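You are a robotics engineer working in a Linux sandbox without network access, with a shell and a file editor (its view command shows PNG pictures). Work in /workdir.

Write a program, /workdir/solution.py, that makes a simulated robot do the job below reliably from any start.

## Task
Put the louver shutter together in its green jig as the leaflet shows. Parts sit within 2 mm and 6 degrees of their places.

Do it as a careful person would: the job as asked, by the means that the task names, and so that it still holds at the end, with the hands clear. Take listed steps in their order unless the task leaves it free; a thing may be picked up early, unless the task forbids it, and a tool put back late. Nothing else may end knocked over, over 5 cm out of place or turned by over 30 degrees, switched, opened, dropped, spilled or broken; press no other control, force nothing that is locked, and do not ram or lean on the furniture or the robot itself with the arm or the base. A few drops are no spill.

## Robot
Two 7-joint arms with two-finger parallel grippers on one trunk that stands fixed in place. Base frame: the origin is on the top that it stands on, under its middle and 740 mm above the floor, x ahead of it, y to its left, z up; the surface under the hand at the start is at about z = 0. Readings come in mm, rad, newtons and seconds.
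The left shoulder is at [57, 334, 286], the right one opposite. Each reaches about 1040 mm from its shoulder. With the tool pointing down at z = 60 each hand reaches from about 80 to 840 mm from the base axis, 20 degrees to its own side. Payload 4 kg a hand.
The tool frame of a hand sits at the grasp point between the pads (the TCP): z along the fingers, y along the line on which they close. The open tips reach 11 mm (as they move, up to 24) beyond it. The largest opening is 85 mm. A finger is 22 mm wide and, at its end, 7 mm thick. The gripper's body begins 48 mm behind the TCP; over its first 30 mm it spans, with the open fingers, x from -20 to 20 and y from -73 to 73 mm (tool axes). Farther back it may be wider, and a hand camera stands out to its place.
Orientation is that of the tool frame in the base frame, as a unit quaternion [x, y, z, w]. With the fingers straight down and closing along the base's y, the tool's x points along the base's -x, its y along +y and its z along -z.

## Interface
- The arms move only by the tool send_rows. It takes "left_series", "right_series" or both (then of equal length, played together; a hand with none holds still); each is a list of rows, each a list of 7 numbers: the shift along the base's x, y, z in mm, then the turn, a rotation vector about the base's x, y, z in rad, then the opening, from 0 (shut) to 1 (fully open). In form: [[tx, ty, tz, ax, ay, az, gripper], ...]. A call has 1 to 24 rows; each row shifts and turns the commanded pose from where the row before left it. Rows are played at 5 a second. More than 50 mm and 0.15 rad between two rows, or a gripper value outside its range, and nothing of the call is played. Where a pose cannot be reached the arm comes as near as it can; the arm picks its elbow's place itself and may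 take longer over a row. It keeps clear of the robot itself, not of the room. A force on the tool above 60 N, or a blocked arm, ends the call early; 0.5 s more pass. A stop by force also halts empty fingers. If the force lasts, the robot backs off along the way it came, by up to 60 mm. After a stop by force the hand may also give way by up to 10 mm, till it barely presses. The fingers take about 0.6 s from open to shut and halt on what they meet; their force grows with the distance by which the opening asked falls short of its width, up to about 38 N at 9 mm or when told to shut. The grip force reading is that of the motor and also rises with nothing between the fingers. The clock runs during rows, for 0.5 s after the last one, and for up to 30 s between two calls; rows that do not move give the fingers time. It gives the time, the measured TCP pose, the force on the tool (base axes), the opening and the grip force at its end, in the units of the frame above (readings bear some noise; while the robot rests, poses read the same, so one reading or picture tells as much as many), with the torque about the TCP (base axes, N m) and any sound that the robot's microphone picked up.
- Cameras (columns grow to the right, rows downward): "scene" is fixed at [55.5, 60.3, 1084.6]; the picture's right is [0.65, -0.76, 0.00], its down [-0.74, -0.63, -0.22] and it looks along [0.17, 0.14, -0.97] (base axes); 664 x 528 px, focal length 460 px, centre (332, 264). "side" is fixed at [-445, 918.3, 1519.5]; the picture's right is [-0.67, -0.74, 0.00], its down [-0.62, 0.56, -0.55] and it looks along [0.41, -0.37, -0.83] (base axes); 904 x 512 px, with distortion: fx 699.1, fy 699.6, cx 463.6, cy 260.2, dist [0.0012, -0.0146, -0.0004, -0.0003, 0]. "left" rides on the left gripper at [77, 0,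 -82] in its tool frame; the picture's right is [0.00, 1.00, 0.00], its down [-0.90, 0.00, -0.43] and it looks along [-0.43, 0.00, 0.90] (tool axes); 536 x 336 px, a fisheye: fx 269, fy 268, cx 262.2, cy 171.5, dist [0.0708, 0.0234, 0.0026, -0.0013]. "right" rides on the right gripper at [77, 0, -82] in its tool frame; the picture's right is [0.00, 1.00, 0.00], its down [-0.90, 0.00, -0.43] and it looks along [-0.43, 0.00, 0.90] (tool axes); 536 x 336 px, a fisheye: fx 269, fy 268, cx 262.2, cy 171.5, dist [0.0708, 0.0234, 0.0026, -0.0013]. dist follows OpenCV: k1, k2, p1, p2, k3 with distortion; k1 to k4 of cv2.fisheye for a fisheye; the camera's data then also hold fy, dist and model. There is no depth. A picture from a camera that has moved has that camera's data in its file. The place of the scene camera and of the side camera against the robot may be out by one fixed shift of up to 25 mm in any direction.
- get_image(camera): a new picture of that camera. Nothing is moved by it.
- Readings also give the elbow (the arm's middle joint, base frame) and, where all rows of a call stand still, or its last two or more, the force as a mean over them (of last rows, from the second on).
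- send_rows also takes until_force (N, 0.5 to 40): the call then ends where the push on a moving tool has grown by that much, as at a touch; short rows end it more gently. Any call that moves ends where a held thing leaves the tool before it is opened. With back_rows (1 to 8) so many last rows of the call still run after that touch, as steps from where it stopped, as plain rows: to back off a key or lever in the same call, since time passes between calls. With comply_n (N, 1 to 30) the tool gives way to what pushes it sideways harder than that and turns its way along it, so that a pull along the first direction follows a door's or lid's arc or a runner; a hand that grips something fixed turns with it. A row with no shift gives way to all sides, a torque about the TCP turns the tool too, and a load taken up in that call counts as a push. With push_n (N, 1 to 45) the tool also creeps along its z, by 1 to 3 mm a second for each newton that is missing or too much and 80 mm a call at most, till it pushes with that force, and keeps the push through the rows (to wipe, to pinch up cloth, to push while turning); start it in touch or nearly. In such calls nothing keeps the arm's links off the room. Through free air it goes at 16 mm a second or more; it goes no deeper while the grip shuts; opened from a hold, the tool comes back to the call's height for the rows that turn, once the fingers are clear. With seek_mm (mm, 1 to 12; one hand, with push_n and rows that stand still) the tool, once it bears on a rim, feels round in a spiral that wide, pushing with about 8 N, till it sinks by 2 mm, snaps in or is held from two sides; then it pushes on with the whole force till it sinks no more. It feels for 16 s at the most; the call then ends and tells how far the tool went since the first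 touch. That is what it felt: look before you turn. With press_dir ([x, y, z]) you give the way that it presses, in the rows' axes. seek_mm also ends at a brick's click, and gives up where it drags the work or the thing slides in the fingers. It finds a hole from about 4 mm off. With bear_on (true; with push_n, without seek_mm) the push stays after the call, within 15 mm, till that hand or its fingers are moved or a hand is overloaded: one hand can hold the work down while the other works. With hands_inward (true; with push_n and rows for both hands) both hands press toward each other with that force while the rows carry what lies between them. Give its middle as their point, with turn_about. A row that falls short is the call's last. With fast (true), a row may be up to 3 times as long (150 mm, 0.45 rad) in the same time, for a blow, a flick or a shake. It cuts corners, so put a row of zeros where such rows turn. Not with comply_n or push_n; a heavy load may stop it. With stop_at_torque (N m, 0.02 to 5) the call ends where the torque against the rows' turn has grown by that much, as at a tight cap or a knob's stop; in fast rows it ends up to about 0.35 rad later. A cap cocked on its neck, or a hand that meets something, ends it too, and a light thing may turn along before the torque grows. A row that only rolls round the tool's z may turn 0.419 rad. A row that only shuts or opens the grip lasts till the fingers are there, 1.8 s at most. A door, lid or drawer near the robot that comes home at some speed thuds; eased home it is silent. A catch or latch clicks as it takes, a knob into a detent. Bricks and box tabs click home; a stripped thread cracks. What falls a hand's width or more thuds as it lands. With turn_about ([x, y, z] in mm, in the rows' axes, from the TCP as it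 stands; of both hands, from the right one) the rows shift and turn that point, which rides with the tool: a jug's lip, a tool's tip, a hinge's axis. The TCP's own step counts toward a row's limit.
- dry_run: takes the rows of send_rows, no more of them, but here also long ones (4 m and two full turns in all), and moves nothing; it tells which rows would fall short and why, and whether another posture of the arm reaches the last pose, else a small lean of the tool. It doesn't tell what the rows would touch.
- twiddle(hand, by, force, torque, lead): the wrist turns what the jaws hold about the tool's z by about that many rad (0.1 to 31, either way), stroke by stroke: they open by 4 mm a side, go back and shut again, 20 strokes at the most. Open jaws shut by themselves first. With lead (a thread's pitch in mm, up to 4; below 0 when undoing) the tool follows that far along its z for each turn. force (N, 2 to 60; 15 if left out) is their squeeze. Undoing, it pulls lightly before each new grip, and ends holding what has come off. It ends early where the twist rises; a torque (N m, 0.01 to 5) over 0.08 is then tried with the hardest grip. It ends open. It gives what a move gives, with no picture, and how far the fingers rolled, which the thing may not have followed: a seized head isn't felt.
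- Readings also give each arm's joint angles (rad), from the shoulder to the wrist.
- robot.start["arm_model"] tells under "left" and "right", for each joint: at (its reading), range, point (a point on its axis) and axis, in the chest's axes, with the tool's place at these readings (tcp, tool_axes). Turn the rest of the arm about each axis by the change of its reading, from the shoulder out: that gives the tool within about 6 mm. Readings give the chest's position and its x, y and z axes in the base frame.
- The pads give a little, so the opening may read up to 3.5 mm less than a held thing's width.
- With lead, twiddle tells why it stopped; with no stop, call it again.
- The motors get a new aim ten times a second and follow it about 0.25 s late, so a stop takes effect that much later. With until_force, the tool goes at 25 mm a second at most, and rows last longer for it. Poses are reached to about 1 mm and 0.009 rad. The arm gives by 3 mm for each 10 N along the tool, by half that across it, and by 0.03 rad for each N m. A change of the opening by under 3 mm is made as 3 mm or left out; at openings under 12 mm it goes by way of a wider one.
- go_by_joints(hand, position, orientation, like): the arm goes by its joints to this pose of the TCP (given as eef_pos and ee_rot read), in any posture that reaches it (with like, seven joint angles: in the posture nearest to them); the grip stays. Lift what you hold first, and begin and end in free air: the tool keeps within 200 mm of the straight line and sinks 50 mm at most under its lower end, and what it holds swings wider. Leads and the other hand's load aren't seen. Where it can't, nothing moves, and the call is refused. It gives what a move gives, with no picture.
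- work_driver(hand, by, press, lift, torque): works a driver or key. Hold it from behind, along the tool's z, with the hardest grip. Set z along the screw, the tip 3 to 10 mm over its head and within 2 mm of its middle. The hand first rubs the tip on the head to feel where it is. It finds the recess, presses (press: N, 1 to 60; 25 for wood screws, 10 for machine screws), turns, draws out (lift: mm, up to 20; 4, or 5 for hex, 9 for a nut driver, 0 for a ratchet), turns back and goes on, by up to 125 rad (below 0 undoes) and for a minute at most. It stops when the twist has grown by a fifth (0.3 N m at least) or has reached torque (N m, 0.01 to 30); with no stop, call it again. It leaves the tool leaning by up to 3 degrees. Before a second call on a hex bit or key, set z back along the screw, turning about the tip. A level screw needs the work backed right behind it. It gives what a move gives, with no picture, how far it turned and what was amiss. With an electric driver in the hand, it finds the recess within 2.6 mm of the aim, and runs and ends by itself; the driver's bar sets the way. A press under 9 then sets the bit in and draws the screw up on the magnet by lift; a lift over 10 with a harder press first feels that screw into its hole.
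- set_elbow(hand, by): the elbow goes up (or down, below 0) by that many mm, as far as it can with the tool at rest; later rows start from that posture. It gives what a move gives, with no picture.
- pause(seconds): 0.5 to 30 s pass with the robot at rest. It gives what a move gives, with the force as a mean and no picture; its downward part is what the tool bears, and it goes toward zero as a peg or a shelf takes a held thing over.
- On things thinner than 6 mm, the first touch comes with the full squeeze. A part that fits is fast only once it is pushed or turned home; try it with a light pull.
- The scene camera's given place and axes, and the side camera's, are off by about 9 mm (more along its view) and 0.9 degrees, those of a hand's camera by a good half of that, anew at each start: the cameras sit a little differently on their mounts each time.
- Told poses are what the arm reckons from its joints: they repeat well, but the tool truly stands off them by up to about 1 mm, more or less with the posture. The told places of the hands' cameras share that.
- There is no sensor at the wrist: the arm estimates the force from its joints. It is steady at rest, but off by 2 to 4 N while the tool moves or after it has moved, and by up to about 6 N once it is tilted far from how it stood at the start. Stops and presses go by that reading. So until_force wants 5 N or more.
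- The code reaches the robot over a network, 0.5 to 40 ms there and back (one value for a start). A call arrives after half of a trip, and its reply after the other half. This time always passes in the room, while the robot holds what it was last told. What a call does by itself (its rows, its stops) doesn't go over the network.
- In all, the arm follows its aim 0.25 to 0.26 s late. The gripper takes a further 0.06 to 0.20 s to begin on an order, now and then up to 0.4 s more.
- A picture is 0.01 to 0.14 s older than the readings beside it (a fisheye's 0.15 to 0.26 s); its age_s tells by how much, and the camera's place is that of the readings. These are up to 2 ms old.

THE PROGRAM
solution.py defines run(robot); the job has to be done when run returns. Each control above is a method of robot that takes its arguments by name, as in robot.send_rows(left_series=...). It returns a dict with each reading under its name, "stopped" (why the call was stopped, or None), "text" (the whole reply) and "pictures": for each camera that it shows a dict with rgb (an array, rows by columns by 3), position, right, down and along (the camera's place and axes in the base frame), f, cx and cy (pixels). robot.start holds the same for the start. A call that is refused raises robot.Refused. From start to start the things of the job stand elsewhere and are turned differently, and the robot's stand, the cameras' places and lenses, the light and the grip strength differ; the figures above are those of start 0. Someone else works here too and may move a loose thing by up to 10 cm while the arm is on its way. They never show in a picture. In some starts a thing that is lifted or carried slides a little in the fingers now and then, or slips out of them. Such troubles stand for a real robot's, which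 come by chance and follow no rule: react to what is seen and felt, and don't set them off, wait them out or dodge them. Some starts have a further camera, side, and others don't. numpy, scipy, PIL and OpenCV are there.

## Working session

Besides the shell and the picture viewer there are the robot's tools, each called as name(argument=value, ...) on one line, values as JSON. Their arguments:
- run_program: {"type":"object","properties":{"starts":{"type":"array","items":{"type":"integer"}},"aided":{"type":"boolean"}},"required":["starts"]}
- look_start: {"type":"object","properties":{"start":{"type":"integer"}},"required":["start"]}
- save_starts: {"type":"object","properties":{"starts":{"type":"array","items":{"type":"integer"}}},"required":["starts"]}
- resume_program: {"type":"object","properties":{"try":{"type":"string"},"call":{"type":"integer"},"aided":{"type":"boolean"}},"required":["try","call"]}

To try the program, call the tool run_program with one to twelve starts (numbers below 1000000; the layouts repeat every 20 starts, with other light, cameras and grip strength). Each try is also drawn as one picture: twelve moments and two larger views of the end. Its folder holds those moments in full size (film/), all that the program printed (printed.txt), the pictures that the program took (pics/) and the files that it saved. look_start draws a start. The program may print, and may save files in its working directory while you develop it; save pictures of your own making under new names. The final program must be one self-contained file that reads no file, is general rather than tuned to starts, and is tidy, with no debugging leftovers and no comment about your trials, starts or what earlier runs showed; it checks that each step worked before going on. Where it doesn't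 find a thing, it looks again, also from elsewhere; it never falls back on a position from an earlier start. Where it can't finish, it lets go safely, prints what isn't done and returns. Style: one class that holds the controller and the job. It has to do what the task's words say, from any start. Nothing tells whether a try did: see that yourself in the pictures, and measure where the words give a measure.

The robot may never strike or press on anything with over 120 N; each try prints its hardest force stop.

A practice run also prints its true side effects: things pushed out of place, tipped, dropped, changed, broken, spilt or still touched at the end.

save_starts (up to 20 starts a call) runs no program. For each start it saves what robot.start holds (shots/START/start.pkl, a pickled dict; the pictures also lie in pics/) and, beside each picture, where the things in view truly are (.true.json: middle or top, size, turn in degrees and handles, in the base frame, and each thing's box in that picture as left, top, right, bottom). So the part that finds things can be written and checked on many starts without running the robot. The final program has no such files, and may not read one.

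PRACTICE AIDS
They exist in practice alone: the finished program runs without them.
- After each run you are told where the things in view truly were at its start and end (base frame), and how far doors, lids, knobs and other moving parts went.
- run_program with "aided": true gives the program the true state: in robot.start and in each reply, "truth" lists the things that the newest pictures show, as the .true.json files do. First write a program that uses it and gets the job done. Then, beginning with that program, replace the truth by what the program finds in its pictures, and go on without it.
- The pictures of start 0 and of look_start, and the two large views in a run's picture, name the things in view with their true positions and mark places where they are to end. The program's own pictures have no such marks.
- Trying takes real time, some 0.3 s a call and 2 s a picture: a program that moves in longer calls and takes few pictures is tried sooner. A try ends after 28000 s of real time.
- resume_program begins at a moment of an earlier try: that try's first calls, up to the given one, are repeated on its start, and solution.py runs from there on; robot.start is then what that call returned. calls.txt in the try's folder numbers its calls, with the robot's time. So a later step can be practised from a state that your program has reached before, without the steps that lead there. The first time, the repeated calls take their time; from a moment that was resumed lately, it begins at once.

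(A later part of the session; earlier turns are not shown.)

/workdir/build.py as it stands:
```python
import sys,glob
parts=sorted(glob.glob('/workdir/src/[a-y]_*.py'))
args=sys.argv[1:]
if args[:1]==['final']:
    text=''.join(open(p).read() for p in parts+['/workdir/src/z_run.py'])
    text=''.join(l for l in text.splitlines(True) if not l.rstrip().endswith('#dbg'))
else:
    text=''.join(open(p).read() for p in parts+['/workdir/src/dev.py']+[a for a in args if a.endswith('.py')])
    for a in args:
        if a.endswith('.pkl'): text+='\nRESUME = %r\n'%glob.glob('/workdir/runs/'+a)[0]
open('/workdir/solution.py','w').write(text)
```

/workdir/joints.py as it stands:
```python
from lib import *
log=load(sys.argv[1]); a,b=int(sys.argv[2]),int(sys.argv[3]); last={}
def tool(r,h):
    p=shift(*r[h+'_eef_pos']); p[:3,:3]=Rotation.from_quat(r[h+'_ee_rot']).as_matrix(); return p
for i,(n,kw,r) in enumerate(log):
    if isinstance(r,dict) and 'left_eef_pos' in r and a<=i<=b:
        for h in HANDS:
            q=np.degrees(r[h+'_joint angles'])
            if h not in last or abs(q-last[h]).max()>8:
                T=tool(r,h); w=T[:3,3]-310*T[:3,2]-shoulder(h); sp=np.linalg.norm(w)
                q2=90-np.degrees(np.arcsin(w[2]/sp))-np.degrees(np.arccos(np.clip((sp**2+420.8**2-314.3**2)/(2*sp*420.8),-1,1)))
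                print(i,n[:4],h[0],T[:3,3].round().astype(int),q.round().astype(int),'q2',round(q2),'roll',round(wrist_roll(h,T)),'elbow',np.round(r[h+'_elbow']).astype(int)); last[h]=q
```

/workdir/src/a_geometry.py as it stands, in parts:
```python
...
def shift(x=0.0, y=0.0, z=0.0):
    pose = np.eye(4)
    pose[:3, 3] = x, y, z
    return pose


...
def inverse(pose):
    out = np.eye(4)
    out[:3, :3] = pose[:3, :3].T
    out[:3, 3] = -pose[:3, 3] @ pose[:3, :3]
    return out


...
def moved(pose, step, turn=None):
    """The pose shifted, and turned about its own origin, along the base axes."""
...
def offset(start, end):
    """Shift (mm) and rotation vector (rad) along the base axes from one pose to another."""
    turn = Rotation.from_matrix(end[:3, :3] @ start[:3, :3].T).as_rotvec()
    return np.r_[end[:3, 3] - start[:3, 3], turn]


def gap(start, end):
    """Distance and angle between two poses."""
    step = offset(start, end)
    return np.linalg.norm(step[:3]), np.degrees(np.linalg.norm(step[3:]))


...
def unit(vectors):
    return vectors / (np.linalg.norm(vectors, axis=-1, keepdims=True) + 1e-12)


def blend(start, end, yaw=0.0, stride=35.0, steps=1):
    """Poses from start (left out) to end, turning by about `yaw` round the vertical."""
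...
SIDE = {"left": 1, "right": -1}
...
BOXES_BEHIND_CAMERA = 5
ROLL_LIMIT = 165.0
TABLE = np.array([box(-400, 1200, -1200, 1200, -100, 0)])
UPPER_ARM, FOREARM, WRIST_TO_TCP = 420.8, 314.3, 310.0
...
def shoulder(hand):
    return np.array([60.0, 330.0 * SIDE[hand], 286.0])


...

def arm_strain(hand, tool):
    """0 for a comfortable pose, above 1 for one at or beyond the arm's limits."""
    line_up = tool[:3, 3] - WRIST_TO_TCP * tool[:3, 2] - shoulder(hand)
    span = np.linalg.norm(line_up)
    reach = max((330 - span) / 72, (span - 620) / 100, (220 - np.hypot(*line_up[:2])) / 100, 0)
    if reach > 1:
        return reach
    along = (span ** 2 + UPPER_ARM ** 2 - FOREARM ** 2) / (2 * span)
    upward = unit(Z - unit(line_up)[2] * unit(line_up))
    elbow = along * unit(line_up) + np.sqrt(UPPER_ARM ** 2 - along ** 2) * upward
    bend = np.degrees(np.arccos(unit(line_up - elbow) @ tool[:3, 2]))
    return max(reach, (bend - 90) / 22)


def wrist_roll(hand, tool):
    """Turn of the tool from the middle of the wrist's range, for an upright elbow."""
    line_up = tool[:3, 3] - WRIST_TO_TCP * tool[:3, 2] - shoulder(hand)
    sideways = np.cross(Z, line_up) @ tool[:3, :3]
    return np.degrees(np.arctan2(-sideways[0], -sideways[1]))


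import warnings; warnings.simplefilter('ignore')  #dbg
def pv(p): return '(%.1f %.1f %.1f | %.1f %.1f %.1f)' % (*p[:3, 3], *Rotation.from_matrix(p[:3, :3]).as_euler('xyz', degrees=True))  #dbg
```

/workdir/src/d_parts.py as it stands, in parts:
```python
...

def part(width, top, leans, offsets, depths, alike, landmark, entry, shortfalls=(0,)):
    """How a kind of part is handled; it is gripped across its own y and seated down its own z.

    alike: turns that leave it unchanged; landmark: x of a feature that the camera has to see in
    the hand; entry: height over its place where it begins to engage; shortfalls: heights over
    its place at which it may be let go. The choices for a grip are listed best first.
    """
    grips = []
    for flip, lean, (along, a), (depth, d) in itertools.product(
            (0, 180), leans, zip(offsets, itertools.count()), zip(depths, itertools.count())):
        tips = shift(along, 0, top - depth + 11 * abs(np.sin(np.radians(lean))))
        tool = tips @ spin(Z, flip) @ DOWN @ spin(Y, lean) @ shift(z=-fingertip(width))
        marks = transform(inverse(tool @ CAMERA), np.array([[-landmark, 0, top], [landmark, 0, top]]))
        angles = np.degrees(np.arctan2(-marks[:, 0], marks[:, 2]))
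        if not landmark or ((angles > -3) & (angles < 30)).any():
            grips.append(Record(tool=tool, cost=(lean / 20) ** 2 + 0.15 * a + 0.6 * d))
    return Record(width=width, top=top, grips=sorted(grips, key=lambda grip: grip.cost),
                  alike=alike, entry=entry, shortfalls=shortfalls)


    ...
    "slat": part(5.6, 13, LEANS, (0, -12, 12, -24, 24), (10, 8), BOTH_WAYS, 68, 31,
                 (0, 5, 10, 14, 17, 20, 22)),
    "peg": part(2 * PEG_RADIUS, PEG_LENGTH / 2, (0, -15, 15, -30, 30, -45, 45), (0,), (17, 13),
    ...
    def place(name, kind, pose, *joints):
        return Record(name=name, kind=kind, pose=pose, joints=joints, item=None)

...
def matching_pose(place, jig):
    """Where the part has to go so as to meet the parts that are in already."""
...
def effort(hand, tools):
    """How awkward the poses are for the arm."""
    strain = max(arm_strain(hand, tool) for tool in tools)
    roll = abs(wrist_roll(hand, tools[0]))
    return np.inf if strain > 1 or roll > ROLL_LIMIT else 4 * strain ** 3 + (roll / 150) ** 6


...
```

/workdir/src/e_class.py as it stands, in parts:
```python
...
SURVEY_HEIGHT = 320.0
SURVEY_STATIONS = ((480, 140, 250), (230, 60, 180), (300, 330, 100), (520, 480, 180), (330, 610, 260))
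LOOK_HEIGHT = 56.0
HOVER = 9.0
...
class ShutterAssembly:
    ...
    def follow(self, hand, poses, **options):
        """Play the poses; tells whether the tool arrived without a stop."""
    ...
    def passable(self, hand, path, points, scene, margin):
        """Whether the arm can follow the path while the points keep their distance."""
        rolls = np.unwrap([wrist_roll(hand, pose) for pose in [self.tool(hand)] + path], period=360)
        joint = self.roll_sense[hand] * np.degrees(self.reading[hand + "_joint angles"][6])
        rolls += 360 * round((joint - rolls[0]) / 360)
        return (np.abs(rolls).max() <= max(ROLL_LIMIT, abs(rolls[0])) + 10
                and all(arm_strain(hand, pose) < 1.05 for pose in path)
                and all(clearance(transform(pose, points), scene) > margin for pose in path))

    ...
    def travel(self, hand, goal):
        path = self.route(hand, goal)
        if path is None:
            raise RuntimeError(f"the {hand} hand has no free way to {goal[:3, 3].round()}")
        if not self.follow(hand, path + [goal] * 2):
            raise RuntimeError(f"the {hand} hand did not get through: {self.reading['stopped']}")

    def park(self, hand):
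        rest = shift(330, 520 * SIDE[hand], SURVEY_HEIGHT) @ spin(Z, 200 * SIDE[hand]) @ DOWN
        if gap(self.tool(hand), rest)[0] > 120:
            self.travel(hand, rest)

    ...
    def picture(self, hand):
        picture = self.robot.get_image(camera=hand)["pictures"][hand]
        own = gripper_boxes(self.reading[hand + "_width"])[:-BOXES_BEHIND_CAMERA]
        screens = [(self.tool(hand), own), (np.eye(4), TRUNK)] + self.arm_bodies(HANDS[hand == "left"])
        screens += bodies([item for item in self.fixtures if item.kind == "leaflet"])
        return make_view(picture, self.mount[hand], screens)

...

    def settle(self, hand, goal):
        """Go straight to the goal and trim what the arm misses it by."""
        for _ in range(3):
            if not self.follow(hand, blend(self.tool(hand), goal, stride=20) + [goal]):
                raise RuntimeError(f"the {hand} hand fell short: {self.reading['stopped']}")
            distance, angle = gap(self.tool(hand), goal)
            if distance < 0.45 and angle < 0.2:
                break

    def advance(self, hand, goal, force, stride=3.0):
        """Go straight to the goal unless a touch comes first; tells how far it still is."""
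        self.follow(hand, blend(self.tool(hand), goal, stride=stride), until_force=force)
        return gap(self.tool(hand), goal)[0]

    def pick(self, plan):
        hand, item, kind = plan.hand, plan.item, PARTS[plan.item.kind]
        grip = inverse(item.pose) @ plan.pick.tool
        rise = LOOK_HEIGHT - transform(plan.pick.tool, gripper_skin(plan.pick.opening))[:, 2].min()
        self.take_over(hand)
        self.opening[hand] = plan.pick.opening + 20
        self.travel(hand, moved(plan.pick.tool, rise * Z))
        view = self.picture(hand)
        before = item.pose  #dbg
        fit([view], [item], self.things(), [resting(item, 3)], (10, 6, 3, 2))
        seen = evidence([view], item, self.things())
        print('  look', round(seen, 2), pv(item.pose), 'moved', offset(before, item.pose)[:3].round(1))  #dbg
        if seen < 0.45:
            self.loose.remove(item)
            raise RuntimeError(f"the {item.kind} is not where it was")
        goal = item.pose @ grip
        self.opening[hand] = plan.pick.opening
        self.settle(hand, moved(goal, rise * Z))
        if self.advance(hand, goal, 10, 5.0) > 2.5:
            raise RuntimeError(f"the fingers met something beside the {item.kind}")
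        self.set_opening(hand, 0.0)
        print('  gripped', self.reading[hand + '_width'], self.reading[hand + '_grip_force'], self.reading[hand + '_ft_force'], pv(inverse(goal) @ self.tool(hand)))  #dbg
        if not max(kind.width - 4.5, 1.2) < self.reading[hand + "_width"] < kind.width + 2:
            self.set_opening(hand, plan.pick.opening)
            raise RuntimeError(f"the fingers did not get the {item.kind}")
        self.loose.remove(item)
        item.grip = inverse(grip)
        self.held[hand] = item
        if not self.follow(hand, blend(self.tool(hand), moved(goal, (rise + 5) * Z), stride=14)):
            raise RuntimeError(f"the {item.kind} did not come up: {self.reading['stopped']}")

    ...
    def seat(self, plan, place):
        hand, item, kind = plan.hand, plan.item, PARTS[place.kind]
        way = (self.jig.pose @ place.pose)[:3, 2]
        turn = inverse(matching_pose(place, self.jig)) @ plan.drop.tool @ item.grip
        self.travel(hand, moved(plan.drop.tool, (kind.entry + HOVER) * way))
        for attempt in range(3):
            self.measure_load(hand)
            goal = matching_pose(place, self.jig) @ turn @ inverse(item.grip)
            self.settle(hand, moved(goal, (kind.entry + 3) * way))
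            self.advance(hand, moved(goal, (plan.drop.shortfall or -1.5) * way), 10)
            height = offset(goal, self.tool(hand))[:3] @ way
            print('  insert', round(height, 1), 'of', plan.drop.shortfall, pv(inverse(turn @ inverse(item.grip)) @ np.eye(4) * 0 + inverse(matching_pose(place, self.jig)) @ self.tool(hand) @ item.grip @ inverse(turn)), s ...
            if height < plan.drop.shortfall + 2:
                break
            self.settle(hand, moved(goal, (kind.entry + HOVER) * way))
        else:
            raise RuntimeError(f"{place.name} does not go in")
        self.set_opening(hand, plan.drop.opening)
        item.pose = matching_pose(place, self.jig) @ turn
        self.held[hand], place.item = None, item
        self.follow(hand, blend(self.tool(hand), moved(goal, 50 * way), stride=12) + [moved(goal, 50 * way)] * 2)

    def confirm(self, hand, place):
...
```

```bash
cd /workdir; python3 - <<'E'
p='/workdir/src/a_geometry.py'; s=open(p).read()
i=s.index('def arm_strain'); j=s.index('import warnings')
s=s[:i]+'''def posture(hand, tool):
    """The arm with its elbow up: strain (above 1 beyond its limits), wrist roll, elbow height."""
    line_up = tool[:3, 3] - WRIST_TO_TCP * tool[:3, 2] - shoulder(hand)
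    span = np.linalg.norm(line_up)
    line_up /= span
    outward = unit(line_up * [1, 1, 0])
    along = np.clip((span ** 2 + UPPER_ARM ** 2 - FOREARM ** 2) / (2 * span), 0, UPPER_ARM)
    elbow = along * line_up + np.sqrt(UPPER_ARM ** 2 - along ** 2) * unit(Z - line_up[2] * line_up)
    forearm = unit(span * line_up - elbow) @ tool[:3, :3]
    tilt, bend, roll = np.degrees([np.arctan2(elbow @ outward, elbow[2]), np.arccos(forearm[2]),
                                   np.arctan2(-forearm[1], forearm[0])])
    twist = -np.cross(unit(span * line_up - elbow), tool[:3, 2]) @ np.cross(Z, outward)
    strain = max((330 - span) / 72, (span - 620) / 100, (24 - tilt) / 15,
                 (bend - 90) / 22, (38 - bend) / 20, 0.7 + 2 * twist, 0)
    return Record(strain=strain, roll=roll, elbow=elbow[2] + shoulder(hand)[2])


'''+s[j:]
s=s.replace("ROLL_LIMIT = 165.0\n","ROLL_LIMIT = 160.0\nAIM_STEP = np.repeat([0.9, np.radians(0.5)], 3)\n")
open(p,'w').write(s)
p='/workdir/src/d_parts.py'; s=open(p).read()
s=s.replace('''    strain = max(arm_strain(hand, tool) for tool in tools)
    roll = abs(wrist_roll(hand, tools[0]))
''','''    arms = [posture(hand, tool) for tool in tools]
    strain, roll = max(arm.strain for arm in arms), max(abs(arm.roll) for arm in arms)
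''')
open(p,'w').write(s)
p='/workdir/src/e_class.py'; s=open(p).read()
s=s.replace("SURVEY_STATIONS = ((480, 140, 250), (230, 60, 180), (300, 330, 100), (520, 480, 180), (330, 610, 260))",
"SURVEY_STATIONS = ((480, 140, 250), (310, 10, 175), (480, 320, 120), (520, 470, 190), (360, 620, 260))")
s=s.replace('''        rolls = np.unwrap([wrist_roll(hand, pose) for pose in [self.tool(hand)] + path], period=360)
''','''        arms = [posture(hand, pose) for pose in [self.tool(hand)] + path]
        rolls = np.unwrap([arm.roll for arm in arms], period=360)
''')
s=s.replace("and all(arm_strain(hand, pose) < 1.05 for pose in path)","and max(arm.strain for arm in arms) < max(1, arms[0].strain) + 0.1")
s=s.replace("rest = shift(330, 520 * SIDE[hand], SURVEY_HEIGHT)","rest = shift(420, 580 * SIDE[hand], SURVEY_HEIGHT)")
s=s.replace('''            raise RuntimeError(f"the {hand} hand did not get through: {self.reading['stopped']}")
''','''            raise RuntimeError(f"the {hand} hand did not get through: {self.reading['stopped']}")
        droop = posture(hand, goal).elbow - self.reading[hand + "_elbow"][2]
        if droop > 10:
            self.reading = self.robot.set_elbow(hand=hand, by=float(droop))
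            print('  elbow', round(droop), np.degrees(self.reading[hand + '_joint angles']).round(), offset(goal, self.tool(hand)).round(2))  #dbg
''')
i=s.index("    def settle"); j=s.index("    def pick")
s=s[:i]+'''    def trim(self, hand, goal):
        """Bring the tool as near to a close goal as the steps of the arm's aim allow."""
        for _ in range(4):
            miss = offset(self.tool(hand), goal) / AIM_STEP
            step = np.trunc(miss + 0.43 * np.sign(miss)) * AIM_STEP
            if not step.any():
                break
            end = moved(self.tool(hand), step[:3], step[3:])
            if not self.follow(hand, blend(self.tool(hand), end, stride=15) + [end]):
                raise RuntimeError(f"the {hand} hand fell short: {self.reading['stopped']}")

    def slide(self, hand, step, stride=14.0, **options):
        """Shift the tool along a straight line; tells whether it got all the way."""
        tool = self.tool(hand)
        return self.follow(hand, blend(tool, moved(tool, step), stride=stride), **options)

'''+s[j:]
s=s.replace('''        self.settle(hand, moved(goal, rise * Z))
        if self.advance(hand, goal, 10, 5.0) > 2.5:
''','''        self.trim(hand, moved(goal, (self.tool(hand)[2, 3] - goal[2, 3]) * Z))
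        self.slide(hand, (goal[2, 3] - self.tool(hand)[2, 3]) * Z, 5.0, until_force=10)
        if gap(self.tool(hand), goal)[0] > 3:
''')
s=s.replace('''        if not self.follow(hand, blend(self.tool(hand), moved(goal, (rise + 5) * Z), stride=14)):''','''        if not self.slide(hand, (rise + 5) * Z):''')
s=s.replace('''            self.settle(hand, moved(goal, (kind.entry + 3) * way))
            self.advance(hand, moved(goal, (plan.drop.shortfall or -1.5) * way), 10)
            height = offset(goal, self.tool(hand))[:3] @ way
            print('  insert', round(height, 1), 'of', plan.drop.shortfall, pv(inverse(turn @ inverse(item.grip)) @ np.eye(4) * 0 + inverse(matching_pose(place, self.jig)) @ self.tool(hand) @ item.grip @ inverse(turn)), self.reading[hand + '_ft_force'])  #dbg
''','''            self.trim(hand, moved(goal, (kind.entry + 4) * way + kind.bias * (self.jig.pose @ place.pose)[:3, 1]))
            err = lambda: pv(inverse(matching_pose(place, self.jig)) @ self.tool(hand) @ item.grip @ inverse(turn))  #dbg
            before = err()  #dbg
            height = offset(goal, self.tool(hand))[:3] @ way
            self.slide(hand, ((plan.drop.shortfall or -1.5) - height) * way, 3.0, until_force=12)
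            height = offset(goal, self.tool(hand))[:3] @ way
            print('  insert', before, '->', err(), self.reading[hand + '_ft_force'])  #dbg
''')
s=s.replace("            self.settle(hand, moved(goal, (kind.entry + HOVER) * way))\n","            self.slide(hand, (kind.entry + HOVER - height) * way)\n")
s=s.replace('''        self.follow(hand, blend(self.tool(hand), moved(goal, 50 * way), stride=12) + [moved(goal, 50 * way)] * 2)
''','''        self.slide(hand, (50 - height) * way)
''')
s=s.replace('''        picture = self.robot.get_image(camera=hand)["pictures"][hand]
''','''        self.reading = self.robot.pause(seconds=0.5)
        picture = self.robot.get_image(camera=hand)["pictures"][hand]
''')
s=s.replace("if not self.follow(hand, path + [goal] * 2):","if not self.follow(hand, path):")
open(p,'w').write(s)
p='/workdir/src/d_parts.py'; s=open(p).read()
s=s.replace("entry, shortfalls=(0,)):","entry, shortfalls=(0,), bias=0.0):").replace("entry=entry, shortfalls=shortfalls)","entry=entry, shortfalls=shortfalls, bias=bias)")
s=s.replace("(0, 5, 10, 14, 17, 20, 22)),","(0, 5, 10, 14, 17, 20, 22), -0.5),")
open(p,'w').write(s)
E
sed -i 's/round(wrist_roll(h,T))/round(posture(h,T).roll),"strain %.1f"%posture(h,T).strain/' joints.py; python3 joints.py 009_start3 0 72 | awk 'NR<4 || NR>24' | cut -c1-120; python3 build.py
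```

```text
0 star l [496 220 250] [-11  27 -37  89  17  70 151] q2 22 roll 166 strain 0.1 elbow [241 371 663]
0 star r [ 488 -241  293] [-27  30 -63  85  27  81 143] q2 18 roll -168 strain 0.4 elbow [ 242 -432  651]
1 send l [497 220 321] [-11  24 -39  79  15  82 153] q2 19 roll 166 strain 0.3 elbow [222 368 672]
39 send l [336  19 200] [ 98  57 101 104 -56  91 -52] q2 21 roll -110 strain 0.2 elbow [ 23 -26 507]
41 send l [330 521 320] [ 75  -8 105 102   8  76   8] q2 4 roll 15 strain 1.4 elbow [ 60 382 704]
42 send r [334 220  88] [ 89  65  66  65 -57  81 -30] q2 53 roll 61 strain 0.1 elbow [ 75  55 456]
43 send r [334 253  78] [ 87  69  65  57 -59  83 -34] q2 58 roll 62 strain 0.3 elbow [ 87  63 433]
51 send r [257  20  61] [ 95  43  52 115 -47  46  75] q2 34 roll -29 strain 0.3 elbow [ 42 -42 592]
60 send r [ 330 -520  319] [ 83  -5 116 102   5  76  12] q2 4 roll -15 strain 1.4 elbow [  71 -363  705]
61 send l [310 343  79] [137 -35 128 131  38  46 -35] q2 25 roll 3 strain 0.0 elbow [245 482 632]
66 send l [310 343  31] [143 -42 137 133  48  38 -43] q2 33 roll 3 strain 0.5 elbow [292 483 602]
68 send l [310 342  85] [136 -35 127 131  37  47 -34] q2 24 roll 3 strain 0.0 elbow [239 483 635]
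69 send l [414  26  62] [ 175  -51  123  111   54   40 -171] q2 36 roll -106 strain 0.4 elbow [385 341 553]
```

run_program(starts=[3], aided=true)

```text
start 3: the program ran to its end; ended at 260 s after 159 calls; force stops 0; side effects: door rail0 is still touched; picture: runs/011_start3/film.png
truly, at the start (base frame, mm): hinge stile middle [335.0, 257.0, 14.0], turned -177.0 degrees; plain stile middle [306.0, 343.0, 14.0], turned 178.0 degrees; shutter rail middle [445.0, -295.0, 14.0], turned 1.0 degrees; cover strip middle [308.0, 415.0, 5.0], turned 1.0 degrees; shutter rail middle [515.0, -327.0, 14.0], turned -3.0 degrees; cover strip middle [330.0, 515.0, 5.0], turned 12.0 degrees; corner peg middle [515.0, 141.0, 19.0], turned -10.0 degrees; corner peg middle [654.0, -231.0, 19.0], turned -62.0 degrees; corner peg middle [507.0, -185.0, 19.0], turned 98.0 degrees; corner peg middle [395.0, -353.0, 19.0], turned 39.0 degrees; louver slat middle [302.0, -226.0, 22.0], turned -90.0 degrees; louver slat middle [302.0, -254.0, 22.0], turned -90.0 degrees; louver slat middle [302.0, -282.0, 22.0], turned -90.0 degrees; louver slat middle [302.0, -310.0, 22.0], turned -90.0 degrees; louver slat middle [302.0, -338.0, 22.0], turned -90.0 degrees; louver slat middle [302.0, -366.0, 22.0], turned -90.0 degrees
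truly, at the end (base frame, mm): hinge stile middle [256.0, 20.0, 26.0], turned -90.0 degrees; plain stile middle [415.0, 20.0, 26.0], turned -90.0 degrees; shutter rail middle [338.0, -109.0, 49.0], turned -90.0 degrees; cover strip middle [308.0, 415.0, 5.0], turned 1.0 degrees; shutter rail middle [337.0, 151.0, 26.0], turned -90.0 degrees; cover strip middle [330.0, 515.0, 5.0], turned 12.0 degrees; corner peg middle [515.0, 141.0, 19.0], turned -10.0 degrees; corner peg middle [654.0, -231.0, 19.0], turned -62.0 degrees; corner peg middle [507.0, -185.0, 19.0], turned 98.0 degrees; corner peg middle [395.0, -353.0, 19.0], turned 39.0 degrees; louver slat middle [302.0, -226.0, 22.0], turned -90.0 degrees; louver slat middle [302.0, -254.0, 22.0], turned -90.0 degrees; louver slat middle [302.0, -282.0, 22.0], turned -90.0 degrees; louver slat middle [302.0, -310.0, 22.0], turned -90.0 degrees; louver slat middle [302.0, -338.0, 22.0], turned -90.0 degrees; louver slat middle [302.0, -366.0, 22.0], turned -90.0 degrees
2)
rail 1 call 104 right cost 0.5 0.1 0.0 grip (12.0 -0.0 16.5 | 180.0 0.0 -0.0) 50 50 0 cpu 0.0
  look 0.86 (515.0 -327.7 14.1 | -0.0 -0.0 86.7) moved [-0.3 -0.1  0. ]
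  gripped 40.0 21.7 [0.3, 0.4, 1.4] (0.4 -0.3 0.3 | 0.3 0.2 -0.3)
  in hand 0.75 (-0.5 -0.0 0.3 | -0.0 0.2 0.1) 40.0
   [117] stopped: stopped in row 7 (right hand): the force on the tool changed by as much as was asked; the commanded pose now lies on the row's line, as far along as the tool got
  insert (0.5 -0.5 17.7 | -0.0 -0.0 -0.1) -> (0.2 1.0 9.2 | -0.0 -0.1 -0.1) [-1.9, 0.6, 1.5]
  in hand 0.75 (-0.5 0.2 -0.7 | 0.0 -5.1 -0.2) 40.0
  insert (-0.2 0.2 18.5 | -0.4 -0.1 0.2) -> (-0.3 0.5 0.2 | -0.1 -0.0 0.3) [-0.8, -1.1, 4.8]
  confirm 0.93 (0.1 0.8 0.3 | -0.1 -0.0 -0.1)
rail 2 call 129 right cost 0.5 0.2 0.0 grip (4.7 -0.0 18.3 | 180.0 12.0 -0.0) 50 50 0 cpu 0.0
  look 0.9 (444.5 -295.6 14.0 | 0.0 0.0 91.0) moved [-0.2 -0.3  0. ]
  gripped 40.0 21.4 [-0.5, 0.7, 0.4] (0.2 0.3 -0.2 | -0.1 -0.2 -0.4)
  in hand 0.85 (0.4 -0.4 -0.5 | 0.1 -0.2 -0.4) 40.0
   [144] stopped: stopped in row 5 (right hand): the force on the tool changed by as much as was asked; the commanded pose now lies on the row's line, as far along as the tool got
  insert (0.1 0.7 18.2 | -0.5 -0.1 -0.0) -> (0.4 0.5 13.1 | -0.3 -0.0 -0.2) [0.3, 1.1, -1.2]
  in hand 0.83 (-0.4 -0.2 1.1 | 0.5 0.3 0.2) 40.5
   [151] stopped: stopped in row 5 (right hand): the force on the tool changed by as much as was asked; the commanded pose now lies on the row's line, as far along as the tool got
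  insert (0.1 -0.2 18.5 | 0.2 0.3 -0.0) -> (0.5 -0.5 13.1 | 0.6 0.4 0.0) [0.4, 1.0, 0.9]
  in hand 0.83 (-0.1 -0.2 0.0 | 0.4 -0.1 0.0) 40.5
   [158] stopped: stopped in row 5 (right hand): the force on the tool changed by as much as was asked; the commanded pose now lies on the row's line, as far along as the tool got
  insert (0.2 -0.0 17.6 | 0.1 0.1 -0.1) -> (0.1 0.1 13.7 | 0.1 0.1 -0.1) [-0.9, 0.9, 1.0]
Traceback (most recent call last):
  File "solution.py", line 1143, in run
    experiment(job) if 'experiment' in globals() else job.run()
                                                      ~~~~~~~^^
  File "solution.py", line 1098, in run
    self.fill(place)
    ~~~~~~~~~^^^^^^^
  File "solution.py", line 1089, in fill
    self.seat(plan, place)
    ~~~~~~~~~^^^^^^^^^^^^^
  File "solution.py", line 1057, in seat
    raise RuntimeError(f"{place.name} does not go in")
RuntimeError: rail 2 does not go in

calls 159 real 136 cpu 19 robot t 259.5
```

```bash
cd /workdir && ls && ls runs && wc -l src/* && cat src/a_geometry.py
```

```text
base0.py
build.py
c1.py
exp
jig.pkl
jig2.pkl
joints.py
lib.py
m1.py
m2.py
m3.py
m4.py
m5.py
meas.py
mont.py
pics
runs
shots
solution.py
src
start0
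t1.py
t2.py
t3.py
t4.py
t5.py
t6.py
track.py
v
vis0.py
002_start1
003_start3
004_start3
006_start3
007_start0
007_start3
008_start10
008_start16
008_start24
008_start31
008_start32
008_start7
009_start3
010_start3
011_start3
  340 src/a_geometry.py
  148 src/b_vision.py
  141 src/c_detect.py
  100 src/d_parts.py
   48 src/dev.py
  369 src/e_class.py
    4 src/z_run.py
 1150 total
"""Assemble the louver shutter in its jig.

The hand cameras are calibrated on the jig, every part is located by fitting its
edges to the pictures, and each is measured again in the hand before it is seated.
Lengths are in mm and angles in degrees unless a name says otherwise; a pose is a
4 x 4 matrix.
"""
import functools
import itertools
from types import SimpleNamespace as Record

import cv2
import numpy as np
from scipy.linalg import block_diag
from scipy.ndimage import gaussian_filter1d, maximum_filter
from scipy.spatial import ConvexHull
from scipy.spatial.transform import Rotation

X, Y, Z = np.eye(3)


# ---------------------------------------------------------------- poses and solids

def shift(x=0.0, y=0.0, z=0.0):
    pose = np.eye(4)
    pose[:3, 3] = x, y, z
    return pose


def spin(axis, degrees):
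    pose = np.eye(4)
    pose[:3, :3] = Rotation.from_rotvec(np.radians(degrees) * axis).as_matrix()
    return pose


def inverse(pose):
    out = np.eye(4)
    out[:3, :3] = pose[:3, :3].T
    out[:3, 3] = -pose[:3, 3] @ pose[:3, :3]
    return out


def transform(pose, points):
    return points @ pose[:3, :3].T + pose[:3, 3]


def moved(pose, step, turn=None):
    """The pose shifted, and turned about its own origin, along the base axes."""
    out = pose.copy()
    out[:3, 3] += step
    if turn is not None:
        out[:3, :3] = Rotation.from_rotvec(turn).as_matrix() @ pose[:3, :3]
    return out


def offset(start, end):
    """Shift (mm) and rotation vector (rad) along the base axes from one pose to another."""
    turn = Rotation.from_matrix(end[:3, :3] @ start[:3, :3].T).as_rotvec()
    return np.r_[end[:3, 3] - start[:3, 3], turn]


def gap(start, end):
    """Distance and angle between two poses."""
    step = offset(start, end)
    return np.linalg.norm(step[:3]), np.degrees(np.linalg.norm(step[3:]))


def wrap(degrees):
    return (degrees + 180.0) % 360.0 - 180.0


def unit(vectors):
    return vectors / (np.linalg.norm(vectors, axis=-1, keepdims=True) + 1e-12)


def blend(start, end, yaw=0.0, stride=35.0, steps=1):
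    """Poses from start (left out) to end, turning by about `yaw` round the vertical."""
    rest = offset(moved(start, 0, np.radians(yaw) * Z), end)
    tilt = spin(Z, -yaw)[:3, :3] @ rest[3:]
    angle = abs(np.radians(yaw)) + np.linalg.norm(tilt)
    count = int(np.ceil(max(np.linalg.norm(rest[:3]) / stride, angle / 0.13, steps)))
    return [moved(moved(start, part * rest[:3], part * tilt), 0, np.radians(part * yaw) * Z)
            for part in np.arange(1, count + 1) / count]


def box(x0, x1, y0, y1, z0, z1):
    return np.sort([[x0, y0, z0], [x1, y1, z1]], axis=0).astype(float)


def block(length, width, z0, z1):
    return box(-length / 2, length / 2, -width / 2, width / 2, z0, z1)


def solids(bodies):
    """Axes, centres and half sizes of all boxes of (pose, boxes) pairs."""
    axes, centres, halves = [np.zeros((0, 3, 3))], [np.zeros((0, 3))], [np.zeros((0, 3))]
    for pose, boxes in bodies:
        axes.append(np.tile(pose[:3, :3], (len(boxes), 1, 1)))
        centres.append(transform(pose, boxes.mean(1)))
        halves.append((boxes[:, 1] - boxes[:, 0]) / 2)
    return np.concatenate(axes), np.concatenate(centres), np.concatenate(halves)


def distances(points, scene):
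    """Signed distance of each point from each box, as boxes by points."""
    axes, centres, halves = scene
    over = np.abs((points[None] - centres[:, None]) @ axes) - halves[:, None]
    return np.linalg.norm(np.maximum(over, 0), axis=2) + np.minimum(over.max(2), 0)


def clearance(points, scene, enough=30.0):
    """Least distance of the points from the boxes, counted up to `enough`."""
    axes, centres, halves = scene
    extent = (np.abs(axes) @ halves[..., None])[..., 0] + enough
    near = ((centres - extent < points.max(0)) & (centres + extent > points.min(0))).all(1)
    return distances(points, (axes[near], centres[near], halves[near])).min(initial=enough)


def hidden(eye, points, scene, grow=-0.4):
    """Which points a box (grown by so much) hides from the eye."""
    axes, centres, halves = scene
    origin = (eye - centres)[:, None] @ axes
    rays = (points - eye)[None] @ axes + 1e-9
    size = halves[:, None] + grow
    first, second = (-size - origin) / rays, (size - origin) / rays
    enter, leave = np.minimum(first, second).max(2), np.maximum(first, second).min(2)
    return ((enter < leave) & (enter < 1) & (enter > 0)).any(0)


def skin(boxes, spacing):
    """Points spread over the surfaces of the boxes."""
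    points = []
    for low, high in boxes:
        ticks = [np.linspace(a, b, int(np.ceil((b - a) / spacing)) + 1) for a, b in zip(low, high)]
        grid = np.stack(np.meshgrid(*ticks), -1).reshape(-1, 3)
        points.append(grid[(np.isclose(grid, low) | np.isclose(grid, high)).any(1)])
    return np.concatenate(points)


# ---------------------------------------------------------------- shapes
# An edge sample is a row: point, tangent, the normals of both faces, their widths.

def line(start, end, normals=(Z, Z), widths=(99, 99), spacing=3.0):
    start, end = np.array(start, float), np.array(end, float)
    count = max(2, round(np.linalg.norm(end - start) / spacing))
    points = start + np.outer((np.arange(count) + 0.5) / count, end - start)
    return np.c_[points, np.tile(np.r_[unit(end - start), *normals, widths], (count, 1))]


def ring(x, y, z, radius, normal=Z):
    angles = np.linspace(0, 2 * np.pi, 14, endpoint=False)
    spokes = np.c_[np.cos(angles), np.sin(angles), 0 * angles]
    return np.c_[[x, y, z] + radius * spokes, np.cross(Z, spokes),
                 np.tile(np.r_[normal, normal, 99, 99], (len(angles), 1))]


def box_edges(boxes):
    """Samples of the edges that the union of the boxes shows."""
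    samples = []
    for low, high in boxes:
        middle, half = (low + high) / 2, (high - low) / 2
        for (i, j, k), a, b in itertools.product([(0, 1, 2), (1, 2, 0), (2, 0, 1)], (-1, 1), (-1, 1)):
            along, one, other = np.eye(3)[i], a * np.eye(3)[j], b * np.eye(3)[k]
            centre, reach = middle + one * half + other * half, along * (half[i] - 0.8)
            samples.append(line(centre - reach, centre + reach, (one, other),
                                (2 * half[k], 2 * half[j]), 3.0 if half[i] < 25 else 6.0))
    samples = np.concatenate(samples)
    scene = solids([(np.eye(4), np.array(boxes))])
    filled = sum(distances(samples[:, :3] + 0.2 * (a * samples[:, 6:9] + b * samples[:, 9:12]),
                           scene).min(0) < 0 for a in (-1, 1) for b in (-1, 1))
    return samples[filled % 2 == 1]


def shape(boxes, edges=None, marks=()):
    edges = box_edges(boxes) if edges is None else edges
    return Record(boxes=np.array(boxes), edges=np.concatenate([edges, *marks]))


JIG_HEIGHT = 12.0
FRAME_HEIGHT = 28.0
PEG_X, PEG_Y = 78.0, 130.0
PEG_LENGTH, PEG_RADIUS = 38.0, 4.85
SLOT_PITCH, SLOT_SLANT = 29.0, 40.0
RACK_PITCH = 28.0
LEAFLET_SLANT = 30.0


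def holes(x, low, high, radius):
    return [ring(end, 0, z, radius, normal) for end in (-x, x) for z, normal in ((low, -Z), (high, Z))]


def stile_shape(side):
    """A stile whose slots open toward side * y; the one with side = 1 bears the hinges."""
    boxes = [block(300, 34, -14, 0), block(219, 34, 0, 14)]
    edges = box_edges(boxes)
    in_mouth = np.abs((edges[:, 0] - 10 + SLOT_PITCH / 2) % SLOT_PITCH - SLOT_PITCH / 2) < 5.2
    edges = edges[~(in_mouth & (edges[:, 1] * side > 16.9) & (edges[:, 2] > 13.9))]
    marks = holes(PEG_Y, -14, 0, 4.9)
    slope, face, back = np.tan(np.radians(SLOT_SLANT)), 17 * side, 9 * side
    for mouth in 10 + SLOT_PITCH * np.arange(-3, 4):
        marks.append(line((mouth - 3.5, back, 14), (mouth + 3.5, back, 14), spacing=2.5))
        for x in (mouth - 4.25, mouth + 4.25):
            marks.append(line((x, back + side, 14), (x, face - side, 14), spacing=2.0))
            marks.append(line((x - 2 * slope, face, 12), (x - 18 * slope, face, -4),
                              (side * Y, side * Y), spacing=5.0))
    if side > 0:
        hinges = [box(65 * end, 105 * end, -22.5, -17, 6.5, 12.5) for end in (-1, 1)]
        barrels = box_edges(hinges)
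        marks.append(barrels[barrels[:, 1] < -18])
        boxes = boxes + hinges
    return shape(boxes, edges, marks)


def jig_shape():
    """The origin is on the plate's top; the hinge side lies toward -x."""
    boxes = [block(238, 344.3, -JIG_HEIGHT, 0), block(122.2, 201, 0, 2.4)]
    for a, b in itertools.product((-1, 1), repeat=2):
        boxes += [box(96 * a, 111 * a, 116 * b, 150.3 * b, 0, 9.6),
                  box(65.4 * a, 94.8 * a, 151.3 * b, 164.6 * b, 0, 9.6)]
    return shape(boxes, marks=[ring(0, 161.4 * end, 0, 4) for end in (-1, 1)])


def leaflet_shape():
    """The board runs up z from its lower edge; the stand and the space behind count as solid."""
    corners = [(0, -210, 300), (0, -210, 0), (0, 210, 0), (0, 210, 300)]
    edges = [line(a, b, (-X, -X), spacing=10) for a, b in zip(corners, corners[1:])]
    return shape([box(0, 170, -210, 210, 0, 300)], np.concatenate(edges))


SHAPES = {
    "jig": jig_shape(),
    "jig plate": shape(jig_shape().boxes[:2]),
    "leaflet": leaflet_shape(),
    "wall": shape([box(190, 400, -1200, 1200, 0, 1200)]),
    "rack": shape([block(50, 215, 0, 18)]),
    "full rack": shape([block(50, 215, 0, 18)] + [block(136.8, 5.6, 9, 35) + RACK_PITCH * k * Y for k in range(-3, 4)]),
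    "peg block": shape([block(34, 160, 0, 20)], marks=[ring(0, y, 20, 5) for y in (-54, -18, 18, 54)]),
    "hinge stile": stile_shape(1),
    "plain stile": stile_shape(-1),
    "rail": shape([block(190, 40, 0, 14), block(121, 40, -14, 0)], marks=holes(PEG_X, 0, 14, 5.3)),
    "cover": shape([block(300, 34, -4.5, 4.5)], marks=holes(PEG_Y, -4.5, 4.5, 5.3)),
    "slat": shape([block(136.8, 5.6, -13, 13)]),
    "peg": shape([block(9, 9, -PEG_LENGTH / 2, PEG_LENGTH / 2)]),
}


def peg_outline(eye):
    """Edge samples of a chamfered peg's silhouette as seen from the eye (peg frame)."""
    half = PEG_LENGTH / 2
    rims = np.concatenate([ring(0, 0, end * z, radius)[:, :3] for end in (-1, 1)
                           for z, radius in ((half, PEG_RADIUS - 1.3), (half - 1.3, PEG_RADIUS))])
    sight = unit(eye)
    rims = transform(spin(Z, np.degrees(np.arctan2(sight[1], sight[0])) + 90), rims)
    across = unit(np.cross(sight, Z + 1e-3 * X))
    rays = rims - eye
    flat = rays @ np.c_[across, np.cross(sight, across)] / (rays @ sight)[:, None]
    hull = rims[ConvexHull(flat).vertices]
    return np.concatenate([line(a, b, (sight, sight), spacing=2.0)[::1 if np.linalg.norm(b - a) > 5 else 2]
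                           for a, b in zip(hull, np.roll(hull, -1, 0))])


def thing(kind, pose):
    return Record(key=object(), kind=kind, pose=pose, evidence=0.0, grip=None)


def bodies(things):
    return [(item.pose, SHAPES[item.kind].boxes) for item in things]


# ---------------------------------------------------------------- the robot's own shape

HANDS = ("left", "right")
SIDE = {"left": 1, "right": -1}
FULL_OPENING = 85.0
DOWN = spin(Y, 180)
CAMERA = shift(77, 0, -82)
CAMERA_SLANT = 25.5
BOXES_BEHIND_CAMERA = 5
ROLL_LIMIT = 160.0
AIM_STEP = np.repeat([0.9, np.radians(0.5)], 3)
TABLE = np.array([box(-400, 1200, -1200, 1200, -100, 0)])
UPPER_ARM, FOREARM, WRIST_TO_TCP = 420.8, 314.3, 310.0
TRUNK = np.array([box(-55, 55, -55, 55, 0, 70), box(-110, 80, -40, 40, 70, 120),
                  box(-70, 30, -28, 28, 120, 1000),
                  box(5, 112, 278, 382, 0, 345), box(5, 112, -382, -278, 0, 345)])


def shoulder(hand):
    return np.array([60.0, 330.0 * SIDE[hand], 286.0])


def fingertip(opening):
    """How far the fingertips reach beyond the TCP."""
    return np.sqrt(57 ** 2 - (opening / 2 - 5.5) ** 2) - 32.6


def gripper_boxes(opening):
    """Fingers (the first four boxes), links, body, camera and wrist in the tool frame."""
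    half, tip, spread = opening / 2, fingertip(opening), opening / FULL_OPENING
    fingers, links = [], []
    for side in (-1, 1):
        fingers += [box(-11, 11, side * half, side * (half + 7), tip - 38, tip),
                    box(-10, 10, side * (half + 7), side * (half + 13), tip - 38, tip - 5.5)]
        inner = np.linspace((half + 8, tip - 43), (13, -85), 5)
        outer = np.linspace((half + 25, tip - 50), (57 + 9 * spread, -63 - 24 * spread), 6)
        links += [box(-width, width, side * (y - 7), side * (y + 7), z - 7, z + 7)
                  for width, chain in ((19.5, inner), (13, outer)) for y, z in chain]
        links.append(box(-13, 13, side * (half + 7), side * (half + 24), tip - 54, tip - 40))
    body = [block(40, 50, -70, -48), block(40, 84, -105, -70), block(76, 76, -145, -103),
            box(-57, -33, -17, 17, -120, -84), box(35, 98, -15, 15, -122, -84),
            box(30, 82, -50, 50, -172, -138), block(80, 80, -350, -145)]
    return np.array(fingers + links + body)


def limb(start, end, radius):
    """A (pose, boxes) pair round a straight arm link."""
    pose = shift(*start)
    pose[:3, :3] = Rotation.align_vectors([unit(end - start)], [Z])[0].as_matrix()
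    return pose, np.array([block(2 * radius, 2 * radius, -radius, np.linalg.norm(end - start) + radius)])


def posture(hand, tool):
    """The arm with its elbow up: strain (above 1 beyond its limits), wrist roll, elbow height."""
    line_up = tool[:3, 3] - WRIST_TO_TCP * tool[:3, 2] - shoulder(hand)
    span = np.linalg.norm(line_up)
    line_up /= span
    outward = unit(line_up * [1, 1, 0])
    along = np.clip((span ** 2 + UPPER_ARM ** 2 - FOREARM ** 2) / (2 * span), 0, UPPER_ARM)
    elbow = along * line_up + np.sqrt(UPPER_ARM ** 2 - along ** 2) * unit(Z - line_up[2] * line_up)
    forearm = unit(span * line_up - elbow) @ tool[:3, :3]
    tilt, bend, roll = np.degrees([np.arctan2(elbow @ outward, elbow[2]), np.arccos(forearm[2]),
                                   np.arctan2(-forearm[1], forearm[0])])
    twist = -np.cross(unit(span * line_up - elbow), tool[:3, 2]) @ np.cross(Z, outward)
    strain = max((330 - span) / 72, (span - 620) / 100, (24 - tilt) / 15,
                 (bend - 90) / 22, (38 - bend) / 20, 0.7 + 2 * twist, 0)
    return Record(strain=strain, roll=roll, elbow=elbow[2] + shoulder(hand)[2])


import warnings; warnings.simplefilter('ignore')  #dbg
def pv(p): return '(%.1f %.1f %.1f | %.1f %.1f %.1f)' % (*p[:3, 3], *Rotation.from_matrix(p[:3, :3]).as_euler('xyz', degrees=True))  #dbg
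```

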